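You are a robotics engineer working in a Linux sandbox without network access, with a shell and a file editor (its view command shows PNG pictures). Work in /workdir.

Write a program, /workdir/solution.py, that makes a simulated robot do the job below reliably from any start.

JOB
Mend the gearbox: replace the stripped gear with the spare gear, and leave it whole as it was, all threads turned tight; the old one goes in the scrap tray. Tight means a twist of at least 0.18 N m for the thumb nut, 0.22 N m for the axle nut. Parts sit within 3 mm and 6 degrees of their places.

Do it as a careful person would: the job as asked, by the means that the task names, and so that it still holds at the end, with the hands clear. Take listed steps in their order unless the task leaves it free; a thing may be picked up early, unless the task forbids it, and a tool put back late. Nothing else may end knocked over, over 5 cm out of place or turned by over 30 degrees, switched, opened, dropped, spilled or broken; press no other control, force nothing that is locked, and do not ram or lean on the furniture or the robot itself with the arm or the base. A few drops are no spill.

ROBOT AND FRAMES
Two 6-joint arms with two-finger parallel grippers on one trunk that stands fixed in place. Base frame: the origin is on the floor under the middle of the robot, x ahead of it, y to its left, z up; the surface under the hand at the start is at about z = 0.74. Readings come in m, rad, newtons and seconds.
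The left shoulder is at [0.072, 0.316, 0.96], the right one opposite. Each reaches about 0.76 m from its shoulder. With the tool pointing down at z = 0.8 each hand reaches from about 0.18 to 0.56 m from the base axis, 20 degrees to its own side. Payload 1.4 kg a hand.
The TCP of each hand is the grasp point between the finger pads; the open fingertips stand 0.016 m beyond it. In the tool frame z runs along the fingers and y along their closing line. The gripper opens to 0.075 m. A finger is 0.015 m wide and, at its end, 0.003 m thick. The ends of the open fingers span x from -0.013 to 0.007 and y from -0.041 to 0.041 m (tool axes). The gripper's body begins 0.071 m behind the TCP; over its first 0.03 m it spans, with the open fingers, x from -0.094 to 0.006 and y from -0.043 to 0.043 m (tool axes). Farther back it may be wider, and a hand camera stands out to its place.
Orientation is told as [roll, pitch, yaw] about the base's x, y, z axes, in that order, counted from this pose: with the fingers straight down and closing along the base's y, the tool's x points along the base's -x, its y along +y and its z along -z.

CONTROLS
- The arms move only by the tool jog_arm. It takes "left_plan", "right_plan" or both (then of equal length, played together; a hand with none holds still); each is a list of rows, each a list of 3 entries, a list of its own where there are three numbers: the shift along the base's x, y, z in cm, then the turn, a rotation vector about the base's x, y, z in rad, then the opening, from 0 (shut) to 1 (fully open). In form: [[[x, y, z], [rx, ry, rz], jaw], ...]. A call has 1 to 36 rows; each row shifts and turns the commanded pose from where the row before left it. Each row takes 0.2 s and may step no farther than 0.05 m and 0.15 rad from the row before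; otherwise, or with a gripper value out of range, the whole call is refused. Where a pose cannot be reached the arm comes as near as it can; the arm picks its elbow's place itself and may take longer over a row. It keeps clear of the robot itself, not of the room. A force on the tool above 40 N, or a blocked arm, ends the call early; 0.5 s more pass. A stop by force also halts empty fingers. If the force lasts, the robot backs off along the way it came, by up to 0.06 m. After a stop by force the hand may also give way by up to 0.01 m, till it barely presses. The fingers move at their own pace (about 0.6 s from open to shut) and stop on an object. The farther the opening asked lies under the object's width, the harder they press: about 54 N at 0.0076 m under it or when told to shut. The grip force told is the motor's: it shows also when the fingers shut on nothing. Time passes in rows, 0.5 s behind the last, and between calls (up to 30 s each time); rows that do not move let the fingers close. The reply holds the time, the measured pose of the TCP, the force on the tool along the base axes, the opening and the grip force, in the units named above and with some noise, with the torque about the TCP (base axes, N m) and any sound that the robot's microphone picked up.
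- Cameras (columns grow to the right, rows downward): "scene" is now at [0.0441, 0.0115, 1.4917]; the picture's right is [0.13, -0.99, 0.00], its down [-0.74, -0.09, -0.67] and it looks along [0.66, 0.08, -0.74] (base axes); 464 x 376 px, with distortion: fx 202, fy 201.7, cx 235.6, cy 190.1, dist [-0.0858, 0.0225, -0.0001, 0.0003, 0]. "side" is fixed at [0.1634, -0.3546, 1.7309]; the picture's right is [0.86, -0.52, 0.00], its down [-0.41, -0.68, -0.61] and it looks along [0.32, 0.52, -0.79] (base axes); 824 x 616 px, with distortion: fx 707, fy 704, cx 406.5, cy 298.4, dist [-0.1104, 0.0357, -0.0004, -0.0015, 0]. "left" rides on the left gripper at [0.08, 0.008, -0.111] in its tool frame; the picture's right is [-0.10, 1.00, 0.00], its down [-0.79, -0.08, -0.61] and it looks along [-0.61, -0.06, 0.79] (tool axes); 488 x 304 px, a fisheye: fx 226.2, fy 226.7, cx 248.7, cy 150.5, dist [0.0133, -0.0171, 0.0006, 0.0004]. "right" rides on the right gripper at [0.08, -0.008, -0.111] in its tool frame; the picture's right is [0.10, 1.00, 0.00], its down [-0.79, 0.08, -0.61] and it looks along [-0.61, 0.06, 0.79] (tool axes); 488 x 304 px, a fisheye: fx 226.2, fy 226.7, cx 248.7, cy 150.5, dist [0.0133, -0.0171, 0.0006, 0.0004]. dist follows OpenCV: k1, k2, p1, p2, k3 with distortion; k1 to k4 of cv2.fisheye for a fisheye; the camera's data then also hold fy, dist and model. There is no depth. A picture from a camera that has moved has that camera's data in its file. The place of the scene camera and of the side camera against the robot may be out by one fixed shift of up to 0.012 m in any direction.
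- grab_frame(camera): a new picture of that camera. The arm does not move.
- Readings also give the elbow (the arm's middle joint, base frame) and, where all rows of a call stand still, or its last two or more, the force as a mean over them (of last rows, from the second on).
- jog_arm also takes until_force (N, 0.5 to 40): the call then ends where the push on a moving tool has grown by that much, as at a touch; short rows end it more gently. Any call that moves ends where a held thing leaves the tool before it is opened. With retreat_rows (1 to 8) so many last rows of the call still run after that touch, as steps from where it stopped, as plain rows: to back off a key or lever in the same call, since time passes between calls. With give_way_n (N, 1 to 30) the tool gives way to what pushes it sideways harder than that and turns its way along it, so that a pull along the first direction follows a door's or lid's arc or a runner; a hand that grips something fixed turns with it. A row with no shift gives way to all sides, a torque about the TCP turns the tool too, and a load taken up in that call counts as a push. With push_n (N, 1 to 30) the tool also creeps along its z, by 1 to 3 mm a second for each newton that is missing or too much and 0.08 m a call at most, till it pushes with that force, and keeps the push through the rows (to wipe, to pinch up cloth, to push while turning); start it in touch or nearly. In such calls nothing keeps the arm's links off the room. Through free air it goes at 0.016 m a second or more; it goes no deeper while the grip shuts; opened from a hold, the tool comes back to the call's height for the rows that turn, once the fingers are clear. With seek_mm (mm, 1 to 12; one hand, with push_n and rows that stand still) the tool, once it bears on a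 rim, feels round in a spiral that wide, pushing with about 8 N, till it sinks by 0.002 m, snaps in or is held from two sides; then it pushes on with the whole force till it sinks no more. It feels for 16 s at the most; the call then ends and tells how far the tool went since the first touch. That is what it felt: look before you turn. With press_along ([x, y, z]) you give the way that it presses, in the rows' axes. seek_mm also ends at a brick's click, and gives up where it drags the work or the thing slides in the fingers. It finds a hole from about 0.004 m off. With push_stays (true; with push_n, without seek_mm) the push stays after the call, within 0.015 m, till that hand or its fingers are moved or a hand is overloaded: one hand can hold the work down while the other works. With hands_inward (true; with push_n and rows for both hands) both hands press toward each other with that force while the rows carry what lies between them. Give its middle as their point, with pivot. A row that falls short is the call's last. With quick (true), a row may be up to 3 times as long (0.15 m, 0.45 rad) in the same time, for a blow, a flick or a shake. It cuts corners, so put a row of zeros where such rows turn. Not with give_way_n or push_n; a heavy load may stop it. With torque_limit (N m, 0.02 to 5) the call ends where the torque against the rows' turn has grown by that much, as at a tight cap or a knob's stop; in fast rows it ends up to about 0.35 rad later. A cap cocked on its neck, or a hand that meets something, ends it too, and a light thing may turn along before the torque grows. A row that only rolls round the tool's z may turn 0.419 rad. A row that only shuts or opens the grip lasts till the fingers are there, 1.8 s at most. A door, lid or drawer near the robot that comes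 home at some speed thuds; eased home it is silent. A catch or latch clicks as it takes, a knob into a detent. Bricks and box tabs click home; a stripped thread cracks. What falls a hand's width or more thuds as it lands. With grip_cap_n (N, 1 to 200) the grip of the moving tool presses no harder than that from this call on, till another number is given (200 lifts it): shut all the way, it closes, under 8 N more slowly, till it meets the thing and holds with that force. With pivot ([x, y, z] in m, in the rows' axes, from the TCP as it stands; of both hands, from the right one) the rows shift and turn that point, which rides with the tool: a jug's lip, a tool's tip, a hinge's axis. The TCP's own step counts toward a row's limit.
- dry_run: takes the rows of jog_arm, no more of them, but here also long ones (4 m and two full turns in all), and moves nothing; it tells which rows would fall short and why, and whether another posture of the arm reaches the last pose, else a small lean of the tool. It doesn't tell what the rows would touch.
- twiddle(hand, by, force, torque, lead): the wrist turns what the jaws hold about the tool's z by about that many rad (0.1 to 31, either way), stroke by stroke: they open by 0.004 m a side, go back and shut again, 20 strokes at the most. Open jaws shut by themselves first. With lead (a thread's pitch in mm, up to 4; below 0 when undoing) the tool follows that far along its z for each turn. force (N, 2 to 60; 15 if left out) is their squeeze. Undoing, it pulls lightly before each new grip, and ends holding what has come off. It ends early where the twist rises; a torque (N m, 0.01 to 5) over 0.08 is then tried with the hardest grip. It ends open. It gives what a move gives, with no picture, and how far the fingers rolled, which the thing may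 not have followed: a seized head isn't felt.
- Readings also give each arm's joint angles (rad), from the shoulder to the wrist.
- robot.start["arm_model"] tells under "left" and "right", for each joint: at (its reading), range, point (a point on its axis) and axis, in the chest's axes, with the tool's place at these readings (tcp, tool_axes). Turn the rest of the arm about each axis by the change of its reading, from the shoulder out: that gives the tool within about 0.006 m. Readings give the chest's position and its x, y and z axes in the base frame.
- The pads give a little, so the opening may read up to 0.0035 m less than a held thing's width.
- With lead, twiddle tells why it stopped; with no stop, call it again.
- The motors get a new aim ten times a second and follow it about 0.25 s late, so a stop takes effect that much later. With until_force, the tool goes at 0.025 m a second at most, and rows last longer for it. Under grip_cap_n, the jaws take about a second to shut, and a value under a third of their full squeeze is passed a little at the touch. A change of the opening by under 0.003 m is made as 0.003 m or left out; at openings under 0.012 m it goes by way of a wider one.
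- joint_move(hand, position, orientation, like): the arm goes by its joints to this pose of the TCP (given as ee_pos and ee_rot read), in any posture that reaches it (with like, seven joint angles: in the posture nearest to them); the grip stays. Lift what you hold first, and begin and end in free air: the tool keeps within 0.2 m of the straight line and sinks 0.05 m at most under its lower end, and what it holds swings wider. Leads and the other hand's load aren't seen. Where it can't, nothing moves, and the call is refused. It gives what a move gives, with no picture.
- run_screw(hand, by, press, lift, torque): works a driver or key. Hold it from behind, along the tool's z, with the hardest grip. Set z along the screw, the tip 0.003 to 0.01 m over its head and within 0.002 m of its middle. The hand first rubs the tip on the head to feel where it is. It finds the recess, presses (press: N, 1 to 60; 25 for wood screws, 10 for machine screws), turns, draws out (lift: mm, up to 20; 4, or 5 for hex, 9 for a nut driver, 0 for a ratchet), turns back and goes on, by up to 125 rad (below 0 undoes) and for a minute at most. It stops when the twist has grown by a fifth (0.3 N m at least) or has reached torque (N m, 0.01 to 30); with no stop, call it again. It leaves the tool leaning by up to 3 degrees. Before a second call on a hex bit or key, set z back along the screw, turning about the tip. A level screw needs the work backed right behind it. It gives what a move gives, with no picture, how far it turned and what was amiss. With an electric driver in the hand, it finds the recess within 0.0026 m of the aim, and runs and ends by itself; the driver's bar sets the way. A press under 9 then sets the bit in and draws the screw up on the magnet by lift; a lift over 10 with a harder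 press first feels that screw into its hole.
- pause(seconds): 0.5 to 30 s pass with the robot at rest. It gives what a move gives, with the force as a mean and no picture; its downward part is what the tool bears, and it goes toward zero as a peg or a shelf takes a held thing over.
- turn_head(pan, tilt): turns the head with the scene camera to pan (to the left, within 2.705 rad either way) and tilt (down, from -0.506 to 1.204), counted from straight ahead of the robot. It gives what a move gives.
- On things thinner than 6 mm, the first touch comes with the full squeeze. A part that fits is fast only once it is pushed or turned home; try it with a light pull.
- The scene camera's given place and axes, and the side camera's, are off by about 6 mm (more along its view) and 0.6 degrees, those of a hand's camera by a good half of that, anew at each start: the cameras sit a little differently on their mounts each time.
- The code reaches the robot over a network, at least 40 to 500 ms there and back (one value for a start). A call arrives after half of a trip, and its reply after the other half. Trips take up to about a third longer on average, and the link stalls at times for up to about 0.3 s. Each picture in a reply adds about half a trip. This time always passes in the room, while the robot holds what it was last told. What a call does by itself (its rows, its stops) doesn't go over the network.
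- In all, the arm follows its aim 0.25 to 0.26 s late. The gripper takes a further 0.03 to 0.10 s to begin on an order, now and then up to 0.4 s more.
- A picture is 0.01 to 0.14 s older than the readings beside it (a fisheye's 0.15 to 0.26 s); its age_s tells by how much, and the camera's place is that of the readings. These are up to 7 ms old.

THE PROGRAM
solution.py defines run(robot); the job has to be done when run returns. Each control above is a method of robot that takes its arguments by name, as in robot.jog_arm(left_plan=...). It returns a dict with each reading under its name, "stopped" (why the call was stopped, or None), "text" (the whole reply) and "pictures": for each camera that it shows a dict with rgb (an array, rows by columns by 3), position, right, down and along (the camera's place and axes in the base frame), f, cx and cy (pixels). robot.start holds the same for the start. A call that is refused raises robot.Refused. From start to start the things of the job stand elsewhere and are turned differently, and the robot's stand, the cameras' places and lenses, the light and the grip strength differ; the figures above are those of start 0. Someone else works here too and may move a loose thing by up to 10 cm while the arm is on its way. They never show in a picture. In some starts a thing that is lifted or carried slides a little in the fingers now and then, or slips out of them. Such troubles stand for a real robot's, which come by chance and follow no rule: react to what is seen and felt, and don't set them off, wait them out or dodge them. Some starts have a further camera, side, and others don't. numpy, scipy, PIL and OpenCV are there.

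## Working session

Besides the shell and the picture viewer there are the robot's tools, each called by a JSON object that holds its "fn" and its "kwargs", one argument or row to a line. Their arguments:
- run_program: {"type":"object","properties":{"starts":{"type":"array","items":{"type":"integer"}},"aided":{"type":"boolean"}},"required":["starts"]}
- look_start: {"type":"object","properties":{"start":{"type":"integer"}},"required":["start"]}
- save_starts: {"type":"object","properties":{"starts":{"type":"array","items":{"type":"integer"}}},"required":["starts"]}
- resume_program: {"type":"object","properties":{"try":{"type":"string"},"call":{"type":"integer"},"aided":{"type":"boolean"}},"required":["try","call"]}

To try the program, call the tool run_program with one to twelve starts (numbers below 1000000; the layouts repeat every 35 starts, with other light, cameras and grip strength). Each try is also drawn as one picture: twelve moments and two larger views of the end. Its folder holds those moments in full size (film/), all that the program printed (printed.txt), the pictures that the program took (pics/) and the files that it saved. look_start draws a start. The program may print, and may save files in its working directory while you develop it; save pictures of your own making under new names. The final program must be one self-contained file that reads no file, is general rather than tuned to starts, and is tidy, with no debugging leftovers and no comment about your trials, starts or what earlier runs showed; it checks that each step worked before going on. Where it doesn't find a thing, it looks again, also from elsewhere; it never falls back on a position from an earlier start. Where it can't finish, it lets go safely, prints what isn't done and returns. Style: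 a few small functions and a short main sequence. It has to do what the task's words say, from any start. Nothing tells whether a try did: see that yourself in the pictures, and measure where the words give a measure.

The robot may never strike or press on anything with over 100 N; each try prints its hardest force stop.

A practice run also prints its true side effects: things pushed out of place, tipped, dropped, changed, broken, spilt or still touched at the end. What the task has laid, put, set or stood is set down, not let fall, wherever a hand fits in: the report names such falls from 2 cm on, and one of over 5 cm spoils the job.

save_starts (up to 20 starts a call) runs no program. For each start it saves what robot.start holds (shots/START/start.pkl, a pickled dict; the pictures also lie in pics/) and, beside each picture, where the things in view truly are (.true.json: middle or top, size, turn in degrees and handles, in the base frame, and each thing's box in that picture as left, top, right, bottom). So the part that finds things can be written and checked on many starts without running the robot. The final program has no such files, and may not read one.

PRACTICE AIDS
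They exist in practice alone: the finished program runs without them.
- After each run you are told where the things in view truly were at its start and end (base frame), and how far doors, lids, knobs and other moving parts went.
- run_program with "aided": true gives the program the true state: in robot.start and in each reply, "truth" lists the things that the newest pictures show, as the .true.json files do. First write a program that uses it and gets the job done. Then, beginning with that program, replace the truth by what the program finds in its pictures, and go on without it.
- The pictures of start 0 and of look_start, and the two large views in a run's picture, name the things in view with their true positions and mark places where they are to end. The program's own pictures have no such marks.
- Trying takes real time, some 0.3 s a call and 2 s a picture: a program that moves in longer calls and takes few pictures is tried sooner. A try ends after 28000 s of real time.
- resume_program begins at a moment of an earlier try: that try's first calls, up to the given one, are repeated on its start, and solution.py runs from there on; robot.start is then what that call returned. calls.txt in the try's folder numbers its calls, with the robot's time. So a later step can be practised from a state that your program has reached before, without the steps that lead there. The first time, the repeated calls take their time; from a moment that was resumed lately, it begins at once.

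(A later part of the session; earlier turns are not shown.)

```bash
cd /workdir; cat model1.py; cat dev.py; cat solution.py
```

```text
from vis import *
S=Solid
P0=dict(px=37.,py0=-126.6,py1=61.4,pz=768.,pz0=762.,fx=34.4,fy0=-146.7,fy1=81.5,fz=742.,sx=22.,sy0=-136.4,sy1=71.1,sr=3.6,
 ny0=-113.,ny1=47.7,hf=5.5,hz=804.,hyaw=0.,st=2.9,stz=821.5,cr=10.,cz=788.,ar=6.,az=873.,tr=3.9,tz=891.,gy=-42.8,wr=8.,wz=772.,gr=4.,gz=812.,
 my=-83.,m0=12.,m1=17.3,mz=784.,mtop=10.,mfoot=30.,myaw=5.2,mh=4.,
 o0=27.,o1=32.3,oz=12.,otop=10.,ofoot=30.,oyaw=0.,osr=12.,osz=48.,ohf=9.3,ohz=78.,ob=6.5,
 b0=22.,b1=27.3,bz=12.,s0=9.5,s1=14.8,sz=29.,stop=10.,sfoot=30.,syaw=0.,byaw=0.,gb=4.4,
 bx=21.,by0=-127.,by1=61.5,bz0=0.5,bz1=10.,bh=12.7,bp=4.5,bs=3.6,bdy=0.5,
 nr=13.1,nz0=4.5,nz1=15.,nb=3.2,
 wt=59.9,wt0=4.9,wt1=20.2,wro=49.,wri=44.8,wrz=24.3,wh=18.7,whz=36.,ws=2.5,wsz=20.,wsz0=4.,wb=10.5,
 spr=14.5,spz=9.,spb=4.5,spz0=873.,kr=18.,ka=1.7,kz0=5.7,kz1=18.7,kb=4.2,kc=5.8,kyaw=-6.28)
class NS:
    def __init__(s,d): s.__dict__.update(d)
def shapes(p,only=None):
    P=NS(p);R=np.pi/2
    gear=lambda m,e:[S(m,toothed(20,P.b0,P.b1,P.otop/100,P.ofoot/100),0,P.bz,e,yaw=P.byaw/20),S(m,toothed(10,P.s0,P.s1,P.stop/100,P.sfoot/100),P.bz,P.sz,'th',yaw=P.syaw/20,bore=P.gb)]
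    nut=lambda:[S(BRASS,P.nr,P.nz0,P.nz1,'tbsh',bore=P.nb),S(BRASS,7,0,P.nz0,'')]
    d={'base':lambda:[S(METAL,(P.px,(P.py1-P.py0)/2),P.pz0,P.pz,'t',y=(P.py0+P.py1)/2),
        S(BLACK,(P.fx,15),740,P.fz,'t',y=P.fy0+15),S(BLACK,(P.fx,15),740,P.fz,'t',y=P.fy1-15),S(BLACK,(P.fx,5),740,762,'',y=-121),S(BLACK,(P.fx,5),740,762,'',y=56),
        *[S(METAL,P.sr,742,743,'t',x,y) for x in(-P.sx,P.sx) for y in(P.sy0,P.sy1)],
        *[S(BRASS,hexagon(P.hf),P.pz,P.hz,'tbs',y=y,yaw=P.hyaw/20) for y in(P.ny0,P.ny1)],*[S(METAL,P.st,P.hz,P.stz,'ts',y=y) for y in(P.ny0,P.ny1)],
        S(BRASS,P.cr,P.pz,P.cz),S(METAL,P.ar,P.cz,P.az),S(METAL,P.tr,P.az,P.tz,'ts'),S(BRASS,P.wr,P.pz,P.wz,'tb',y=P.gy),S(METAL,P.gr,P.wz,P.gz,y=P.gy)],
     'pinion':lambda:[S(BRASS,toothed(12,P.m0,P.m1,P.mtop/100,P.mfoot/100),772,P.mz,'t',y=P.my,yaw=P.myaw/20),S(METAL,P.mh,P.mz,P.mz+.5,'t',y=P.my)],
     'output gear':lambda:[S(BLACK,toothed(24,P.o0,P.o1,P.otop/100,P.ofoot/100),0,P.oz,'t',yaw=P.oyaw/20),S(BLACK,P.osr,P.oz,P.osz),S(BLACK,hexagon(P.ohf),P.osz,P.ohz,'tsh',yaw=R,bore=P.ob)],
     'old gear':lambda:gear(BROWN,''),'new gear':lambda:gear(WHITE,'t'),
     'bridge':lambda:[S(RED,(P.bx,(P.by1-P.by0)/2),P.bz0,P.bz1,y=(P.by0+P.by1)/2),*[S(ANY,r,P.bz1,P.bz1+.05,'t',y=y) for r,y in((P.bh,0),(P.bp,P.gy),(P.bs,P.ny0),(P.bs,P.ny1))]],
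     'near nut':nut,'far nut':nut,
     'wheel':lambda:[S(BLACK,P.wt,P.wt0,P.wt1,bore=P.wro),S(YELLOW,P.wro,0,P.wrz,'th',bore=P.wri),S(YELLOW,P.wh,0,P.whz,'ts'),S(ANY,hexagon(P.wb),P.whz,P.whz+.05,'t',yaw=R),
        *[S(YELLOW,(P.ws,P.wri),P.wsz0,P.wsz,'t',yaw=k*np.pi/3) for k in range(3)]],
     'spacer':lambda:[S(METAL,P.spr,0,P.spz,'tbsh',bore=P.spb)],
     'axle nut':lambda:[S(BLUE,lambda a:P.kr+P.ka*np.cos(5*a),P.kz0,P.kz1,'tb',yaw=P.kyaw/20),S(BRASS,P.kc,0,P.kz1+.05,'th',bore=P.kb),S(BLUE,10,0,P.kz0,'')]}
    return {k:f() for k,f in d.items() if only is None or k in only}
def seats(p,moved=False):
    return {'base':(0,0,0),'pinion':(0,0,0),'old gear':(0,p['gy'],772),'output gear':(0,0,788),'bridge':(0,p['bdy']*moved,804),'near nut':(0,p['ny0'],814),'far nut':(0,p['ny1'],814),'wheel':(0,0,836),'spacer':(0,0,p['spz0']),'axle nut':(0,0,882)}
G=np.array([.507,.35,0])
def scene(p,on,moved=False):
    sh=shapes(p,on);se=seats(p,moved)
    return [(s,pose(G+np.array(se[n])/1e3)@s.T) for n in on for s in sh[n]]
"""development helpers: logging, checkpoints"""
import sys,pickle,os
from arm import *
from parts import *
from devlog import *
from model0 import gripper_mask
np.set_printoptions(precision=1,suppress=True,linewidth=220)
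class Dev:
    def __init__(s,robot,state=None,start=0):
        s.robot=Logged(robot);s.views=[]
        if state:
            st=pickle.load(open(state,'rb'));s.arm=st['arm'];s.arm.robot=s.robot;s.arm.rows=[];s.W=st['W'];s.on=st['on'];s.G=st['G'];s.robot.n=st['n'];s.x=st.get('x',{})
            s.arm.read(robot.start) if 'left_ee_pos' in robot.start else None
        else:
            s.arm=Arm(s.robot,'left');s.x={}
            Mn,E=pickle.load(open('/workdir/mounts.pkl','rb'));s.arm.mount=twist(E[(start,'left')],Mn['left'][:3,3])@Mn['left']
            s.G=pose([.507,.35,0]);s.W={n:s.G@pose(p) for n,p in SEATS.items()};s.W['base']=s.G;s.on=list(s.W)
    def save(s,tag):
        r=s.arm.robot;s.arm.robot=None;rep=s.arm.reply;s.arm.reply={a:b for a,b in rep.items() if a!='pictures'}
        pickle.dump(dict(arm=s.arm,W=s.W,on=s.on,G=s.G,n=s.robot.n,x=s.x),open(f'state_{s.robot.n}.pkl','wb'));s.arm.robot=r;print('checkpoint',tag,s.robot.n)
    def placed(s,names): return [(x,s.W[n]@x.T) for n in names for x in SHAPES[n]]
    def look(s,reach=(8,3,2),tag='',others=(),quiet=False,names=None):
        arm=s.arm
        r=s.robot.grab_frame(camera='left');v=View(r['pictures']['left']);v.T=arm.tool@arm.mount;gripper_mask(v,arm.tool,arm.width)
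        D,q,H=align(v,s.placed(names or s.on),list(others),arm.tool[:3,3],spread(.003,.015),reach);v.T=inv(D)@v.T
        arm.correct(v.T@inv(arm.mount))
        if not quiet: print(s.robot.n,'look',tag,round(q,2),arm.error*1e3)
        s.views.append(dict(n=s.robot.n,tag=tag,pic=v.pic,T=v.T,tool=arm.tool,width=arm.width,W=dict(s.W),on=list(s.on),truth=r.get('truth'),q=q));s.truth=r.get('truth');return v
    def tr(s,name):
        return [((np.array(t['centre'])-s.G[:3,3])*1e3,t.get('yaw'),t.get('tilt')) for t in (s.truth or []) if t['name']==name]
    def show(s,tag,ref=None):
        arm=s.arm;T=arm.tool;yaw=np.arctan2(-T[1,0],-T[0,0]);ref=s.G[:3,3] if ref is None else ref
        d=difference(T,hand_pose(ref,yaw))
        print(s.robot.n,tag,'p',d[:3]*1e3,'tilt',d[3:5]*1e3,'yaw %.1f'%np.degrees(yaw),'aim',difference(arm.aim,arm.reading)*1e3,'F',arm.force,arm.torque*1e3,'w %.1f'%(arm.width*1e3),arm.reply['left_gripper_force'],arm.reply['stopped'] or '',extra(arm.reply)[:100])
    def dump(s): pickle.dump((s.robot.log,s.views),open('log.pkl','wb'))
    def pic(s,tag):
        arm=s.arm;r=s.robot.grab_frame(camera='left');v=View(r['pictures']['left']);v.T=arm.tool@arm.mount
        s.views.append(dict(n=s.robot.n,tag=tag,pic=v.pic,T=v.T,tool=arm.tool,width=arm.width,W=dict(s.W),on=list(s.on),truth=r.get('truth'),q=0));s.truth=r.get('truth')
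    def pick(s,name,p,yaw,opening,lift,force=25,dx=.002):
        arm=s.arm;T=hand_pose(p,np.radians(yaw))@pose([-dx,0,0])
        arm.jaw=opening/.075
        arm.go(shifted(T,[0,0,.02]));arm.resync();s.look(quiet=True)
        arm.go(T,.006);s.show('at '+name,np.r_[p[:2],0])
        for i in range(2):
            if np.linalg.norm((T[:3,3]-arm.tool[:3,3])[:2])>.001: arm.nudge(T[:3,3]-arm.tool[:3,3]);s.show('nudge',np.r_[p[:2],0])
        s.look(tag='pre '+name,quiet=True)
        arm.grip(0,grip_cap_n=force);s.show('grip',np.r_[p[:2],0]);s.look(tag='grip '+name,quiet=True)
        s.on.remove(name);s.x['h']=arm.tool[2,3]-s.W[name][2,3]
        arm.go(shifted(arm.tool,[0,0,lift]),.008);s.show('lifted',np.r_[p[:2],0]);s.look(tag='held '+name,quiet=True);print(s.tr(TRUE[name]))
    def park(s,name,xy,yaw,opening,high=.93):
        arm=s.arm;R=np.radians;z=.74+s.x['h']
        arm.go(hand_pose([.40,(xy[1]+.35)/2,high],R(yaw)));arm.go(hand_pose([*xy,high],R(yaw)));arm.go(hand_pose([*xy,z+.03],R(yaw)));arm.resync();s.pic('over table '+name)
        arm.go(hand_pose([*xy,z-.004],R(yaw)),.006);s.show('down',np.r_[xy,0]);arm.resync()
        arm.grip(opening);s.pic('parked '+name);arm.go(hand_pose([*xy,z+.04],R(yaw)),.01);s.pic('parked '+name);print(s.tr(TRUE[name]))
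        arm.go(hand_pose([*xy,high],R(yaw)));arm.grip(.075);arm.resync()
    def survey(s,tag,poses):
        for p,yaw,lean in poses:
            s.arm.go(hand_pose(s.G[:3,3]+np.array(p)/1e3,np.radians(yaw),np.radians(lean)));s.look(tag=tag,quiet=True)
TRUE={'axle nut':'axle nut','spacer':'spacer','wheel':'drive wheel','near nut':'thumb nut','far nut':'thumb nut','bridge':'bearing bridge','output gear':'output gear','old gear':'stripped gear','new gear':'spare gear'}

def unscrew(d,name,p,y0,y1,opening,pitch,n=60):
    arm=d.arm;y0,y1=np.radians([y0,y1]);p=np.array(p,float);bias=np.zeros(3)
    at=lambda yaw,dz=0:hand_pose(p+[0,0,dz],yaw)@pose([-.002,0,0])
    arm.jaw=opening/.075;arm.go(at(y0,.02));arm.resync();d.look(quiet=True);arm.go(at(y0),.006)
    k=int((y1-y0)/.115)+1;ease=np.linspace(0,1,k+1)[1:]
    for i in range(n):
        z0=arm.tool[2,3];T=arm.tool;e=at(y0)[:3,3]-T[:3,3]
        if i: bias+=.7*e
        arm.jaw=0;arm.queue([arm.aim])
        turn=[twist(np.r_[0,0,0,0,0,(y1-y0)*s],p)@shifted(T,e*[s,s,0]) for s in ease]
        arm.follow(arm.joints(turn+[shifted(turn[-1],[0,0,z]) for z in(.004,.008)]),grip_cap_n=40)
        print(d.robot.n,'e',e*1e3,'rise %.1f'%((arm.tool[2,3]-z0)*1e3),arm.force,arm.torque*1e3)
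        if arm.tool[2,3]>z0+.005: return i+1
        p[2]+=pitch*(y1-y0)/2/np.pi
        arm.queue([arm.reading]);arm.jaw=opening/.075;arm.queue([arm.reading])
        if i%4==3: arm.play();arm.resync();d.look(quiet=True,tag='unscrew');print(d.tr(TRUE[name]))
        arm.follow(arm.joints([shifted(at(y1+(y0-y1)*s),bias*s) for s in ease]))
import sys;sys.path.insert(0,'/workdir')
from dev import *
def run(robot):
    d=Dev(robot,'/workdir/runs/016_start0/state_705.pkl');arm=d.arm
    R=np.radians
    class S: start=pickle.load(open('/workdir/shots/0/start.pkl','rb'))
    right=Arm(S,'right');right.robot=d.robot;right.read(robot.start) if 'right_ee_pos' in robot.start else right.call('pause',seconds=.5)
    right.resync()
    def rpic(tag):
        r=d.robot.grab_frame(camera='right');v=View(r['pictures']['right']);v.T=right.tool@right.mount
        d.views.append(dict(n=d.robot.n,tag=tag,pic=v.pic,T=v.T,tool=arm.tool,width=arm.width,W=dict(d.W),on=list(d.on),truth=r.get('truth'),q=0))
    def inspect(tag,z,y):
        for yaw,lean in ((-90,0),(-90,35)):
            arm.go(hand_pose([.38,y,z],R(yaw),R(lean)));rpic('R '+tag);d.pic('hand '+tag)
    try:
        arm.go(hand_pose([.507,.35,.92],R(90)));arm.grip(.045);arm.go(hand_pose([.507,.35,.86],R(90)));
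        d.pick('output gear',[.507,.35,.832],90,.045,.115,force=40)
        d.save('output held')
        arm.go(hand_pose([.40,.25,.945],R(45)));arm.go(hand_pose([.38,.10,.92],R(0)));inspect('output',.90,-.02)
        arm.go(hand_pose([.38,.10,.92],R(0)))
        d.park('output gear',[.41,.25],0,.05,high=.92)
        d.survey('nooutput',[((-50,0,920),0,0),((-60,48,880),0,20),((-50,-10,860),0,30),((-10,-65,850),0,0),((0,-43,860),-90,0),((0,-80,860),-90,0),((0,-43,860),-90,0)])
        d.pick('old gear',[.507,.307,.804],-90,.05,.05,force=40)
        d.save('old held')
        arm.go(hand_pose([.49,.20,.88],R(-90)));arm.go(hand_pose([.38,.10,.88],R(-90)));inspect('old',.87,-.03)
        arm.go(hand_pose([.38,.10,.88],R(0)))
        d.park('old gear',[.50,.0],0,.05,high=.90)
        arm.go(hand_pose([.45,.2,.92],0))
        d.survey('bare',[((-50,0,920),0,0),((-60,48,880),0,20),((-60,-30,870),0,30),((-10,-60,840),0,0),((-20,-65,840),0,40),((-20,-100,850),0,30),((0,-70,860),90,0),((0,-50,850),90,0),((0,-70,860),0,0),((0,-60,850),-90,0),((0,-90,850),-90,0),((0,-43,900),-90,0),((0,0,920),-90,0),((-40,0,920),0,0),((0,0,920),90,0),((0,48,920),90,0),((-30,-60,920),0,0)])
        for p,yaw,lean in (((.56,.213,.84),0,10),((.59,.213,.81),0,10),((.614,.213,.80),0,15),((.65,.213,.81),0,20),((.614,.213,.80),60,0),((.614,.24,.80),90,0),((.614,.213,.81),0,45)):
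            arm.go(hand_pose(p,R(yaw),R(lean)));d.pic('spare')
        arm.go(hand_pose([.56,.2,.87],0,.2))
        d.save('end')
    finally:
        d.dump()
```

```bash
cd /workdir; cat model0.py fitfinger.py dbg.py devlog.py mont.py crops.py show.py; python -c "
import pickle
for f in ('P1','P2'):
    p=pickle.load(open(f'tmp/{f}.pkl','rb'))
    print(f,type(p))
    d=p if isinstance(p,dict) else p[0]
    print({k:round(float(v),2) for k,v in d.items()})
"; head -60 list.txt
```

```text
from vis import *
P0=dict(px=34.,py0=-132.,py1=66.,pz=768.,pz0=760.,fx=27.,fy0=-150.,fy1=84.,fz=742.,sx=17.,sy0=-142.,sy1=76.,sr=3.5,
  bx=21.,by0=-127.5,by1=61.5,bz0=804.,bz1=814.,ny0=-113.,ny1=48.,nr=13.,nz0=818.,nz1=829.,nb=3.,
  tr=60.,tz0=838.,tz1=856.,rr=49.,ri=45.5,rz=857.,hr=17.,hz=872.,kr=18.,ka=1.5,kz0=885.,kz1=901.,kb=6.,kyaw=0.)
def build(p):
    class P: pass
    P.__dict__.keys(); [setattr(P,k,v) for k,v in p.items()]
    S=Solid
    m=[S(METAL,0,(P.py0+P.py1)/2,(P.px,(P.py1-P.py0)/2),P.pz0,P.pz,edges='tb'),
       S(BLACK,0,P.fy0+15,(P.fx,15),740,P.fz,edges='t'),S(BLACK,0,P.fy1-15,(P.fx,15),740,P.fz,edges='t'),
       S(BLACK,0,P.py0+5,(P.fx,5),740,P.pz0,edges=''),S(BLACK,0,P.py1-5,(P.fx,5),740,P.pz0,edges='')]
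    m+=[S(METAL,a*P.sx,y,P.sr,742,743,edges='t') for a in(-1,1) for y in(P.sy0,P.sy1)]
    m+=[S(RED,0,(P.by0+P.by1)/2,(P.bx,(P.by1-P.by0)/2),P.bz0,P.bz1)]
    m+=[S(BRASS,0,y,P.nr,P.nz0,P.nz1,bore=P.nb,edges='tbsh') for y in(P.ny0,P.ny1)]
    m+=[S(BRASS,0,y,6,768,804,edges='') for y in(P.ny0,P.ny1)]
    m+=[S(BLACK,0,0,32,788,800,edges=''),S(BROWN,0,-43,27,772,784,edges=''),S(BRASS,0,-83,17,772,784,edges='')]
    m+=[S(BLACK,0,0,P.tr,P.tz0,P.tz1,bore=P.rr,edges='tbs'),S(YELLOW,0,0,P.rr,838,P.rz,bore=P.ri,edges='th'),S(ANY,0,0,P.ri,838,855,edges=''),S(YELLOW,0,0,P.hr,836,P.hz,edges='')]
    m+=[S(BLUE,0,0,P.kr,P.kz0,P.kz1,bore=P.kb,edges='tbh',lobes=(5,P.ka),yaw=P.kyaw/20)]
    return m
def gripper_mask(view,Ttool,w,hand='left'):
    free=view.free
    for sg in(-1,1):
        pts=np.array([[7.5,0,14],[7.5,2.5,14],[0,0,14],[7.5,7,-13],[7.5,23,-51],[7.5,24,-66],[-30,0,-28],[-50,0,-50],[-70,0,-70],[-70,24,-70],[7.5,0,-66]])*[1,sg,1]+[0,sg*w*500,0]
        for part in ([0,1,2,3,6],[3,4,5,6,7,8,9,10]):
            uv=view.project(apply(Ttool,pts[part]/1e3))
            h=cv2.convexHull(np.round(uv).astype(np.int32));cv2.fillPoly(free,[h],0);cv2.polylines(free,[h],True,0,3)
    y=np.linspace(-45-w*300,45+w*300,12)
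    uv=view.project(apply(Ttool,np.c_[y*0+8,y,y*0-62]/1e3));poly=np.vstack([uv,[[uv[-1,0],400],[uv[0,0],400]]])
    cv2.fillPoly(free,[np.round(poly).astype(np.int32)],0)
from vis import *
from kin import rpy2R
from scipy.optimize import least_squares
import pickle
np.set_printoptions(precision=2,suppress=True,linewidth=200)
data=[]
for s in range(35):
    d=pickle.load(open(f"shots/{s}/start.pkl","rb"))
    for h in('left','right'):
        v=View(d['pictures'][h]);Tt=pose(d[h+'_ee_pos'],rpy2R(d[h+'_ee_rot']));v.T=inv(Tt)@v.T;data.append([(s,h),v,0.075])
for l in [l for l in pickle.load(open('runs/004_start0/log.pkl','rb')) if l['tag']=='pic'][-6:-2]:
    v=View(l['pic']);data.append([(0,'left'),v,l['r']['left_width']])
Mn={}
for h in ('left','right'):
    Ts=np.array([d[1].T for d in data[:70] if d[0][1]==h]);Mn[h]=pose(Ts[:,:3,3].mean(0),Rot.from_matrix(Ts[:,:3,:3]).mean().as_matrix());print(h,Mn[h][:3,3]*1000,rotvec(Mn[h][:3,:3])*1000)
keys=sorted({d[0] for d in data})
P0=dict(xf=7.,ztip=16.,ytip=2.6,yk=6.4,zk=-13.,yo=22.6,zo=-53.,xb0=1.,xb1=-49.,zb=-63.)
names=list(P0)
def model(p,w):
    p=dict(zip(names,p));X=[];A=[];S=[]
    for sg in(-1,1):
        V=lambda x,y,z:np.array([x,sg*(y+w*500),z])/1e3
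        segs=[(V(p['xf'],p['ytip'],p['ztip']),V(p['xf'],p['yk'],p['zk']),14,1),(V(p['xf'],p['yk'],p['zk']),V(p['xf'],p['yo'],p['zo']),20,1),(V(p['xf'],p['yo'],p['zo']),V(p['xf'],p['yo'],p['zb']),4,1),
              (V(p['xb0']+(p['xb1']-p['xb0'])*.15,0,16-61*.15),V(p['xb0']+(p['xb1']-p['xb0'])*.75,0,16-61*.75),20,-1),(V(p['xf'],p['ytip']*.8,p['ztip']),V(p['xf'],p['ytip']*.2,p['ztip']),4,sg*0+1)]
        for i,(a,b,n,side) in enumerate(segs):
            t=np.linspace(.1,.9,n)[:,None];X.append(a+t*(b-a));A.append(np.tile(unit(b-a),(n,1))*(side*sg*(-1 if i==4 else 1)))
    return np.vstack(X),np.vstack(A)
p=np.array(list(P0.values()));E={k:np.zeros(6) for k in keys}
piv=np.array([.08,0,-.111])
prior=np.array([.002]*3+[.005]*3)
for it,reach in enumerate((8,5,3,2,2,2)):
    n=len(p);N=n+6*len(keys);H=np.zeros((N,N));g=np.zeros(N);res=[]
    for key,v,w in data:
        v.T=twist(E[key],Mn[key[1]][:3,3])@Mn[key[1]]
        X,A=model(p,w);uv=v.project(X);t=v.project(X+1e-4*A)-uv;nr=unit(t[:,::-1]*[-1,1])
        sides=np.array([[ANY]*len(X),[ANY]*len(X)])
        o,s=find_edges(v,uv,nr,sides,reach)
        a=sample(v.rgb,(uv+(reach+1)*nr)[:,None])[:,0,1];b=sample(v.rgb,(uv-(reach+1)*nr)[:,None])[:,0,1]
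        ww,tg=match(o,s**2,np.zeros(len(X)),reach/2);ww=ww*(np.maximum(a,b)>80)*(np.minimum(a,b)<75)
        Jc=-jacobian(v,X,nr,v.T[:3,3]);Jp=np.stack([((v.project(model(p+0.01*e,w)[0])-uv)*nr).sum(1)/0.01 for e in np.eye(n)],1)
        J=np.zeros((len(X),N));J[:,:n]=Jp;i=n+6*keys.index(key);J[:,i:i+6]=Jc
        H+=(J.T*ww)@J/0.5**2;g+=(J.T*ww)@tg/0.5**2;res.append(np.sqrt((ww*tg**2).sum()/ww.sum()))
    for j,k in enumerate(keys):
        i=n+6*j;H[i:i+6,i:i+6]+=np.diag(prior**-2);g[i:i+6]-=E[k]/prior**2
    H[:n,:n]+=np.eye(n)*0.1
    st=np.linalg.solve(H,g);p+=st[:n]
    for j,k in enumerate(keys):E[k]+=st[n+6*j:n+6*j+6]
    print(it,np.mean(res),dict(zip(names,np.round(p,2).tolist())))
Es=np.array(list(E.values()));print(Es.mean(0)*1e3,Es.std(0)*1e3);print(E[(0,'left')]*1e3);print(Es[:10]*1e3)
pickle.dump((Mn,E),open('mounts.pkl','wb'))
from mont import mont
ims=[]
for key,v,w in (data[0],data[1],data[-2],data[9]):
    im=cv2.resize(np.clip(v.rgb[...,::-1]*1.4,0,255).astype(np.uint8),None,fx=3,fy=3,interpolation=cv2.INTER_CUBIC)
    for q in v.project(model(p,w)[0]): cv2.circle(im,tuple(np.round(((q+0.5)*3-0.5)*16).astype(int)),16,(0,0,255),-1,cv2.LINE_AA,4)
    ims.append(im[300:780,280:1230])
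mont(ims,'tmp/a.png',2,1,rot=False)
from vis import *
def overlay(view,placed,others,scale=3,reach=2,crop=None,gamma=0.7,rot=True):
    im=(255*np.clip(view.rgb[...,::-1]/230,0,1)**gamma).astype(np.uint8)
    im=cv2.resize(im,None,fx=scale,fy=scale,interpolation=cv2.INTER_CUBIC)
    fr=cv2.resize(view.free,None,fx=scale,fy=scale,interpolation=cv2.INTER_NEAREST)
    im[cv2.morphologyEx(fr,cv2.MORPH_GRADIENT,np.ones((2,2)))>0]=(255,0,255)
    X,n,sides,weight,_=visible_edges(view,placed,others)
    if len(X):
      uv=view.project(X); o,s=find_edges(view,uv,n,sides,reach); w,t=match(o,s,np.zeros(len(X)),0.6)
      for p,ww in zip(uv,w):
        cv2.circle(im,tuple(np.round(((p+0.5)*scale-0.5)*16).astype(int)),14,(0,255,0) if ww>0.5 else (0,0,255) if ww<.2 else (0,160,255),-1,cv2.LINE_AA,4)
    if crop=='auto':
        c=np.median(uv,0) if len(X) else view.c; crop=(int(np.clip(c[0]-120,0,248)),int(np.clip(c[1]-85,0,134)),240,170)
    if crop: im=im[crop[1]*scale:(crop[1]+crop[3])*scale,crop[0]*scale:(crop[0]+crop[2])*scale]
    return np.ascontiguousarray(im[::-1,::-1]) if rot else im
import pickle,time,numpy as np
class Logged:
    """development wrapper: records every call"""
    def __init__(s,robot): s.r=robot;s.start=robot.start;s.Refused=robot.Refused;s.log=[];s.n=0
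    def __getattr__(s,name):
        if name.startswith('__'): raise AttributeError(name)
        def f(**k):
            r=getattr(s.r,name)(**k);s.n+=1;s.log.append((s.n,name,k,{a:b for a,b in r.items() if a!='pictures'}));return r
        return f
def extra(r):
    return ' | '.join(l for l in r['text'].split('\n') if not l.startswith(('left_','right_','chest','head','time_s','left joints allow','right joints allow')))
import cv2,numpy as np,sys
def mont(files,out,cols=2,scale=1.0,rot=True,crop=None,labels=None):
    ims=[]
    for i,f in enumerate(files):
        im=cv2.imread(f) if isinstance(f,str) else f
        if rot and (not isinstance(f,str) or 'left' in f.split('/')[-1] or 'right' in f.split('/')[-1]): im=im[::-1,::-1]
        if crop: im=im[crop[1]:crop[3],crop[0]:crop[2]]
        im=cv2.resize(im,None,fx=scale,fy=scale,interpolation=cv2.INTER_CUBIC)
        lab=labels[i] if labels else (f.split('/')[-1][:-4] if isinstance(f,str) else str(i))
        cv2.putText(im,lab,(4,14),0,0.5,(0,255,255),1); ims.append(im)
    h=max(i.shape[0] for i in ims);w=max(i.shape[1] for i in ims)
    ims=[cv2.copyMakeBorder(i,0,h-i.shape[0],0,w-i.shape[1],0) for i in ims]
    while len(ims)%cols: ims.append(np.zeros_like(ims[0]))
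    cv2.imwrite(out,np.vstack([np.hstack(ims[i:i+cols]) for i in range(0,len(ims),cols)]))
if __name__=='__main__':
    mont(sys.argv[3:],'tmp/a.png',int(sys.argv[1]),float(sys.argv[2]))
"""python3 crops.py run x,y,z(mm rel. axle) half(px) scale cols [tag]  -> tmp/a.png crops round a world point"""
import sys,pickle
from vis import *
from mont import mont
def crops(views,P,half,scale,cols,out='tmp/a.png',gamma=.7):
    ims=[];labs=[]
    for r in views:
        v=View(r['pic']);v.T=r['T'];c=v.project(P(r) if callable(P) else P)
        M=np.array([[-scale,0,(half+c[0])*scale],[0,-scale,(half+c[1])*scale]],float)
        im=cv2.warpAffine((255*np.clip(v.rgb[...,::-1]/240,0,1)**gamma).astype(np.uint8),M,(int(2*half*scale),)*2,flags=cv2.INTER_CUBIC)
        ims.append(im);labs.append(f"{r['n']} {r['tag']}")
    mont(ims,out,cols,1,rot=False,labels=labs)
if __name__=='__main__':
    log,views=pickle.load(open(f'runs/{sys.argv[1]}/log.pkl','rb'))
    if len(sys.argv)>6: views=[r for r in views if r['tag'] in sys.argv[6].split(',') or str(r['n']) in sys.argv[6].split(',')]
    crops(views,np.array(eval(sys.argv[2]))/1e3+[.507,.35,0],int(sys.argv[3]),float(sys.argv[4]),int(sys.argv[5]))
"""python3 show.py run scale cols tags|numbers -> tmp/a.png whole pictures"""
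import sys,pickle
from vis import *
from mont import mont
log,views=pickle.load(open(f'runs/{sys.argv[1]}/log.pkl','rb'))
sel=sys.argv[4].split(',');views=[r for r in views if r['tag'] in sel or str(r['n']) in sel]
mont([(255*np.clip(View(r['pic']).rgb[...,::-1]/240,0,1)**.7).astype(np.uint8) for r in views],'tmp/a.png',int(sys.argv[3]),float(sys.argv[2]),labels=[f"{r['n']} {r['tag']}" for r in views])
P1 <class 'dict'>
{'px': 36.94, 'py0': -126.46, 'py1': 61.38, 'pz': 768.87, 'pz0': 762.0, 'fx': 34.69, 'fy0': -146.85, 'fy1': 81.32, 'fz': 741.61, 'sx': 21.83, 'sy0': -136.68, 'sy1': 71.38, 'sr': 3.72, 'ny0': -113.0, 'ny1': 47.7, 'hf': 6.26, 'hz': 804.02, 'hyaw': 10.83, 'st': 2.88, 'stz': 824.03, 'cr': 10.8, 'cz': 787.93, 'ar': 5.85, 'az': 872.67, 'tr': 3.72, 'tz': 892.37, 'gy': -42.86, 'wr': 9.01, 'wz': 771.0, 'gr': 3.63, 'gz': 811.13, 'my': -83.19, 'm0': 12.02, 'm1': 16.71, 'mz': 783.87, 'mtop': 12.08, 'mfoot': 29.94, 'myaw': 5.24, 'mh': 3.59, 'o0': 27.0, 'o1': 31.81, 'oz': 10.61, 'otop': 10.62, 'ofoot': 30.41, 'oyaw': 2.61, 'osr': 12.74, 'osz': 47.95, 'ohf': 9.36, 'ohz': 77.1, 'ob': 6.5, 'b0': 22.0, 'b1': 27.3, 'bz': 12.0, 's0': 11.07, 's1': 13.0, 'sz': 29.96, 'stop': 10.77, 'sfoot': 30.33, 'syaw': 0.02, 'byaw': 0.0, 'gb': 4.61, 'bx': 20.89, 'by0': -126.77, 'by1': 61.65, 'bz0': 0.72, 'bz1': 10.0, 'bh': 13.72, 'bp': 4.93, 'bs': 3.28, 'bdy': 0.0, 'nr': 13.06, 'nz0': 4.7, 'nz1': 15.03, 'nb': 3.13, 'wt': 59.84, 'wt0': 5.96, 'wt1': 20.51, 'wro': 48.9, 'wri': 44.78, 'wrz': 24.38, 'wh': 18.81, 'whz': 36.53, 'ws': 2.81, 'wsz': 20.36, 'wsz0': 4.0, 'wb': 9.92, 'spr': 14.78, 'spz': 9.0, 'spb': 4.76, 'spz0': 873.51, 'kr': 18.0, 'ka': 1.7, 'kz0': 5.7, 'kz1': 18.7, 'kb': 4.2, 'kc': 5.8, 'kyaw': -6.28}
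P2 <class 'dict'>
{'px': 36.94, 'py0': -126.46, 'py1': 61.38, 'pz': 768.87, 'pz0': 762.0, 'fx': 34.69, 'fy0': -146.85, 'fy1': 81.32, 'fz': 741.61, 'sx': 21.83, 'sy0': -136.68, 'sy1': 71.38, 'sr': 3.72, 'ny0': -113.0, 'ny1': 47.7, 'hf': 6.26, 'hz': 804.02, 'hyaw': 10.83, 'st': 2.88, 'stz': 824.03, 'cr': 10.8, 'cz': 787.93, 'ar': 5.85, 'az': 872.67, 'tr': 3.72, 'tz': 892.37, 'gy': -42.86, 'wr': 9.01, 'wz': 771.0, 'gr': 3.63, 'gz': 811.13, 'my': -83.19, 'm0': 12.02, 'm1': 16.71, 'mz': 783.87, 'mtop': 12.08, 'mfoot': 29.94, 'myaw': 5.24, 'mh': 3.59, 'o0': 27.0, 'o1': 31.81, 'oz': 10.61, 'otop': 12.18, 'ofoot': 30.88, 'oyaw': 2.61, 'osr': 12.74, 'osz': 47.95, 'ohf': 9.36, 'ohz': 77.1, 'ob': 6.5, 'b0': 22.26, 'b1': 27.25, 'bz': 11.45, 's0': 9.55, 's1': 14.64, 'sz': 28.62, 'stop': 11.64, 'sfoot': 30.57, 'syaw': -0.1, 'byaw': -0.13, 'gb': 4.06, 'bx': 20.89, 'by0': -126.77, 'by1': 61.65, 'bz0': 0.72, 'bz1': 10.0, 'bh': 13.72, 'bp': 4.93, 'bs': 3.28, 'bdy': 0.0, 'nr': 13.06, 'nz0': 4.7, 'nz1': 15.03, 'nb': 3.13, 'wt': 59.84, 'wt0': 5.96, 'wt1': 20.51, 'wro': 48.9, 'wri': 44.78, 'wrz': 24.38, 'wh': 18.81, 'whz': 36.53, 'ws': 2.81, 'wsz': 20.36, 'wsz0': 4.0, 'wb': 9.92, 'spr': 14.78, 'spz': 9.0, 'spb': 4.76, 'spz0': 873.51, 'kr': 18.0, 'ka': 1.7, 'kz0': 5.7, 'kz1': 18.7, 'kb': 4.2, 'kc': 5.8, 'kyaw': -6.28}
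== 0 [0.1881, 0.5218, 0.8802] [0.3991, -0.3048, 0.8831] [0.127, 0.836] [0.0002, -0.0, 0.96] [('scene', (376, 464), 202.0), ('right', (304, 488), 226.2), ('left', (304, 488), 226.2), ('side', (616, 824), 707.0)]
    axle nut [0.507, 0.35, 0.891] [0.037, 0.039, 0.019] -90.0 [0.882, 0.901]
    bearing bridge [0.507, 0.317, 0.809] [0.189, 0.042, 0.01] -90.0 [0.804, 0.814]
    drive wheel [0.507, 0.35, 0.854] [0.118, 0.12, 0.036] -90.0 [0.836, 0.872]
    output gear [0.507, 0.35, 0.827] [0.064, 0.064, 0.078] -90.0 [0.788, 0.866]
    scrap tray [0.54, -0.203, 0.754] [0.13, 0.11, 0.028] -88.0 [0.74, 0.768]
    spacer [0.507, 0.35, 0.877] [0.029, 0.029, 0.009] -90.0 [0.873, 0.882]
    spare gear [0.614, 0.213, 0.754] [0.054, 0.054, 0.029] -5.0 [0.74, 0.769]
    stripped gear [0.507, 0.307, 0.786] [0.054, 0.054, 0.029] -90.0 [0.772, 0.801]
    thumb nut [0.507, 0.237, 0.821] [0.026, 0.026, 0.015] -90.0 [0.814, 0.829]
    thumb nut [0.507, 0.398, 0.821] [0.026, 0.026, 0.015] -90.0 [0.814, 0.829]
== 1 [0.1741, 0.531, 0.8844] [0.4004, -0.2981, 0.8828] [0.086, 0.948] [-0.0002, -0.0001, 0.9601] [('scene', (376, 464), 246.5), ('right', (304, 488), 226.2), ('left', (304, 488), 226.2), ('side', (616, 824), 763.9)]
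    axle nut [0.457, 0.35, 0.891] [0.037, 0.039, 0.019] -90.0 [0.882, 0.901]
    bearing bridge [0.457, 0.317, 0.809] [0.189, 0.042, 0.01] -90.0 [0.804, 0.814]
    drive wheel [0.457, 0.35, 0.854] [0.118, 0.12, 0.036] -90.0 [0.836, 0.872]
    output gear [0.457, 0.35, 0.827] [0.064, 0.064, 0.078] -90.0 [0.788, 0.866]
    scrap tray [0.618, -0.167, 0.754] [0.13, 0.11, 0.028] -106.0 [0.74, 0.768]
    spacer [0.457, 0.35, 0.877] [0.029, 0.029, 0.009] -90.0 [0.873, 0.882]
    spare gear [0.388, 0.234, 0.754] [0.054, 0.054, 0.029] -78.0 [0.74, 0.769]
    stripped gear [0.457, 0.307, 0.786] [0.054, 0.054, 0.029] -90.0 [0.772, 0.801]
    thumb nut [0.457, 0.237, 0.821] [0.026, 0.026, 0.015] -90.0 [0.814, 0.829]
    thumb nut [0.457, 0.398, 0.821] [0.026, 0.026, 0.015] -90.0 [0.814, 0.829]
== 2 [0.1837, 0.5253, 0.8886] [0.398, -0.3019, 0.8841] [0.227, 1.072] [-0.0001, 0.0001, 0.9601] [('scene', (376, 464), 204.2), ('right', (304, 488), 226.2), ('left', (304, 488), 226.2), ('side', (616, 824), 763.9)]
    axle nut [0.457, 0.35, 0.891] [0.037, 0.039, 0.019] -90.0 [0.882, 0.901]
    bearing bridge [0.457, 0.317, 0.809] [0.189, 0.042, 0.01] -90.0 [0.804, 0.814]
    drive wheel [0.457, 0.35, 0.854] [0.118, 0.12, 0.036] -90.0 [0.836, 0.872]
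    output gear [0.457, 0.35, 0.827] [0.064, 0.064, 0.078] -90.0 [0.788, 0.866]
    scrap tray [0.584, -0.185, 0.754] [0.13, 0.11, 0.028] -65.0 [0.74, 0.768]
    spacer [0.457, 0.35, 0.877] [0.029, 0.029, 0.009] -90.0 [0.873, 0.882]
    spare gear [0.601, 0.185, 0.754] [0.054, 0.054, 0.029] -179.0 [0.74, 0.769]
    stripped gear [0.457, 0.307, 0.786] [0.054, 0.054, 0.029] -90.0 [0.772, 0.801]
    thumb nut [0.457, 0.237, 0.821] [0.026, 0.026, 0.015] -90.0 [0.814, 0.829]
    thumb nut [0.457, 0.398, 0.821] [0.026, 0.026, 0.015] -90.0 [0.814, 0.829]
== 3 [0.1617, 0.5346, 0.8819] [0.3993, -0.2966, 0.8835] [0.307, 0.969] [0.0, -0.0001, 0.9598] [('scene', (376, 464), 218.4), ('right', (304, 488), 226.2), ('left', (304, 488), 226.2), ('side', (616, 824), 605.4)]
    axle nut [0.457, 0.4, 0.891] [0.037, 0.039, 0.019] -90.0 [0.882, 0.901]
    bearing bridge [0.457, 0.367, 0.809] [0.189, 0.042, 0.01] -90.0 [0.804, 0.814]
    drive wheel [0.457, 0.4, 0.854] [0.118, 0.12, 0.036] -90.0 [0.836, 0.872]
    output gear [0.457, 0.4, 0.827] [0.064, 0.064, 0.078] -90.0 [0.788, 0.866]
    scrap tray [0.589, -0.101, 0.754] [0.13, 0.11, 0.028] -124.0 [0.74, 0.768]
    spacer [0.457, 0.4, 0.877] [0.029, 0.029, 0.009] -90.0 [0.873, 0.882]
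    spare gear [0.459, 0.18, 0.754] [0.054, 0.054, 0.029] -82.0 [0.74, 0.769]
    stripped gear [0.457, 0.357, 0.786] [0.054, 0.054, 0.029] -90.0 [0.772, 0.801]
    thumb nut [0.457, 0.287, 0.821] [0.026, 0.026, 0.015] -90.0 [0.814, 0.829]
    thumb nut [0.457, 0.448, 0.821] [0.026, 0.026, 0.015] -90.0 [0.814, 0.829]
== 4 [0.3995, 0.2956, 0.8863] [0.3976, -0.3005, 0.883] [0.25, 0.887] [0.0, -0.0001, 0.9599] [('scene', (376, 464), 218.7), ('right', (304, 488), 226.2), ('left', (304, 488), 226.2), ('side', (616, 824), 557.7)]
    axle nut [0.507, 0.25, 0.891] [0.037, 0.039, 0.019] -90.0 [0.882, 0.901]
    bearing bridge [0.507, 0.217, 0.809] [0.189, 0.042, 0.01] -90.0 [0.804, 0.814]
    drive wheel [0.507, 0.25, 0.854] [0.118, 0.12, 0.036] -90.0 [0.836, 0.872]
    output gear [0.507, 0.25, 0.827] [0.064, 0.064, 0.078] -90.0 [0.788, 0.866]
    scrap tray [0.625, -0.177, 0.754] [0.13, 0.11, 0.028] -107.0 [0.74, 0.768]
    spacer [0.507, 0.25, 0.877] [0.029, 0.029, 0.009] -90.0 [0.873, 0.882]
    spare gear [0.633, 0.081, 0.754] [0.054, 0.054, 0.029] -140.0 [0.74, 0.769]
    stripped gear [0.507, 0.207, 0.786] [0.054, 0.054, 0.029] -90.0 [0.772, 0.801]
    thumb nut [0.507, 0.137, 0.821] [0.026, 0.026, 0.015] -90.0 [0.814, 0.829]
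    thumb nut [0.507, 0.298, 0.821] [0.026, 0.026, 0.015] -90.0 [0.814, 0.829]
== 5 [0.1742, 0.5297, 0.8844] [0.3994, -0.2979, 0.8823] [0.07, 1.182] [0.0002, -0.0001, 0.96] [('scene', (376, 464), 195.2), ('right', (304, 488), 226.2), ('left', (304, 488), 226.2), ('side', (616, 824), 763.9)]
    axle nut [0.457, 0.35, 0.891] [0.037, 0.039, 0.019] -90.0 [0.882, 0.901]
    bearing bridge [0.457, 0.317, 0.809] [0.189, 0.042, 0.01] -90.0 [0.804, 0.814]
    drive wheel [0.457, 0.35, 0.854] [0.118, 0.12, 0.036] -90.0 [0.836, 0.872]
    output gear [0.457, 0.35, 0.827] [0.064, 0.064, 0.078] -90.0 [0.788, 0.866]
```

View /workdir/start0/pics/000_side.png

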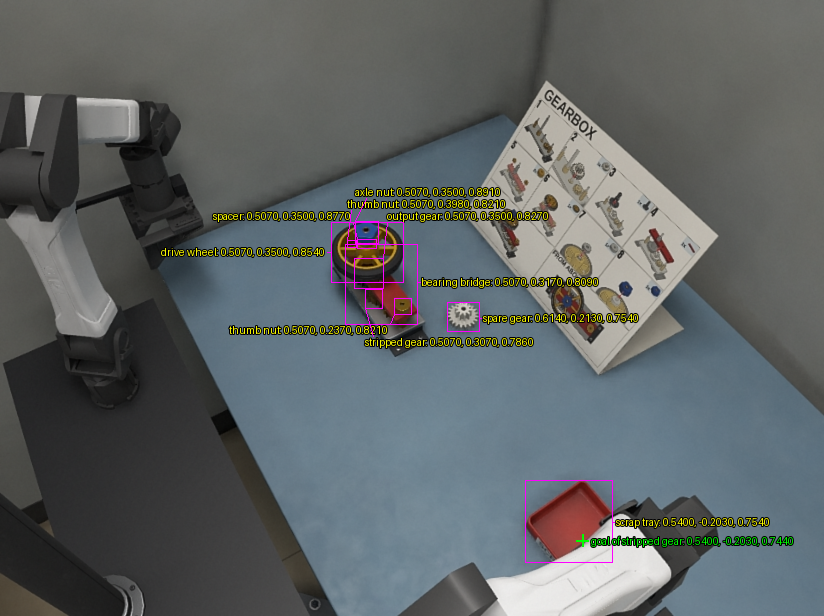

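View /workdir/start0/pics/000_scene.png

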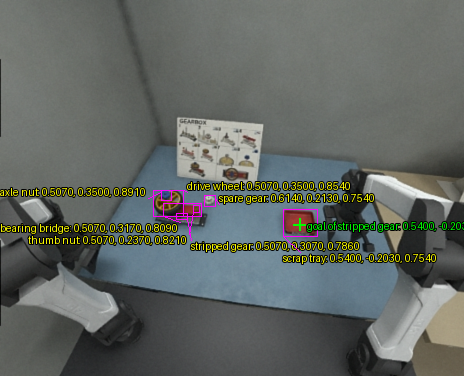

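```bash
cd /workdir; python - <<'E'
import pickle
log,views=pickle.load(open('runs/017_start0/log.pkl','rb'))
print([(r['n'],r['tag']) for r in views])
print([ (l[0],l[3].get('time_s')) for l in log if 'time_s' in l[3]][-1])
E
python show.py 017_start0 1.3 3 'nooutput,pre old gear,held old gear'
```

```text
[(712, ''), (715, 'pre output gear'), (717, 'grip output gear'), (719, 'held output gear'), (723, 'R output'), (724, 'hand output'), (726, 'R output'), (727, 'hand output'), (733, 'over table output gear'), (737, 'parked output gear'), (739, 'parked output gear'), (744, 'nooutput'), (746, 'nooutput'), (748, 'nooutput'), (750, 'nooutput'), (752, 'nooutput'), (754, 'nooutput'), (756, 'nooutput'), (759, ''), (763, 'pre old gear'), (765, 'grip old gear'), (767, 'held old gear'), (771, 'R old'), (772, 'hand old'), (774, 'R old'), (775, 'hand old'), (781, 'over table old gear'), (785, 'parked old gear'), (787, 'parked old gear'), (793, 'bare'), (795, 'bare'), (797, 'bare'), (799, 'bare'), (801, 'bare'), (803, 'bare'), (805, 'bare'), (807, 'bare'), (809, 'bare'), (811, 'bare'), (813, 'bare'), (815, 'bare'), (817, 'bare'), (819, 'bare'), (821, 'bare'), (823, 'bare'), (825, 'bare'), (827, 'spare'), (829, 'spare'), (831, 'spare'), (833, 'spare'), (835, 'spare'), (837, 'spare'), (839, 'spare')]
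(840, 1995.3)
```

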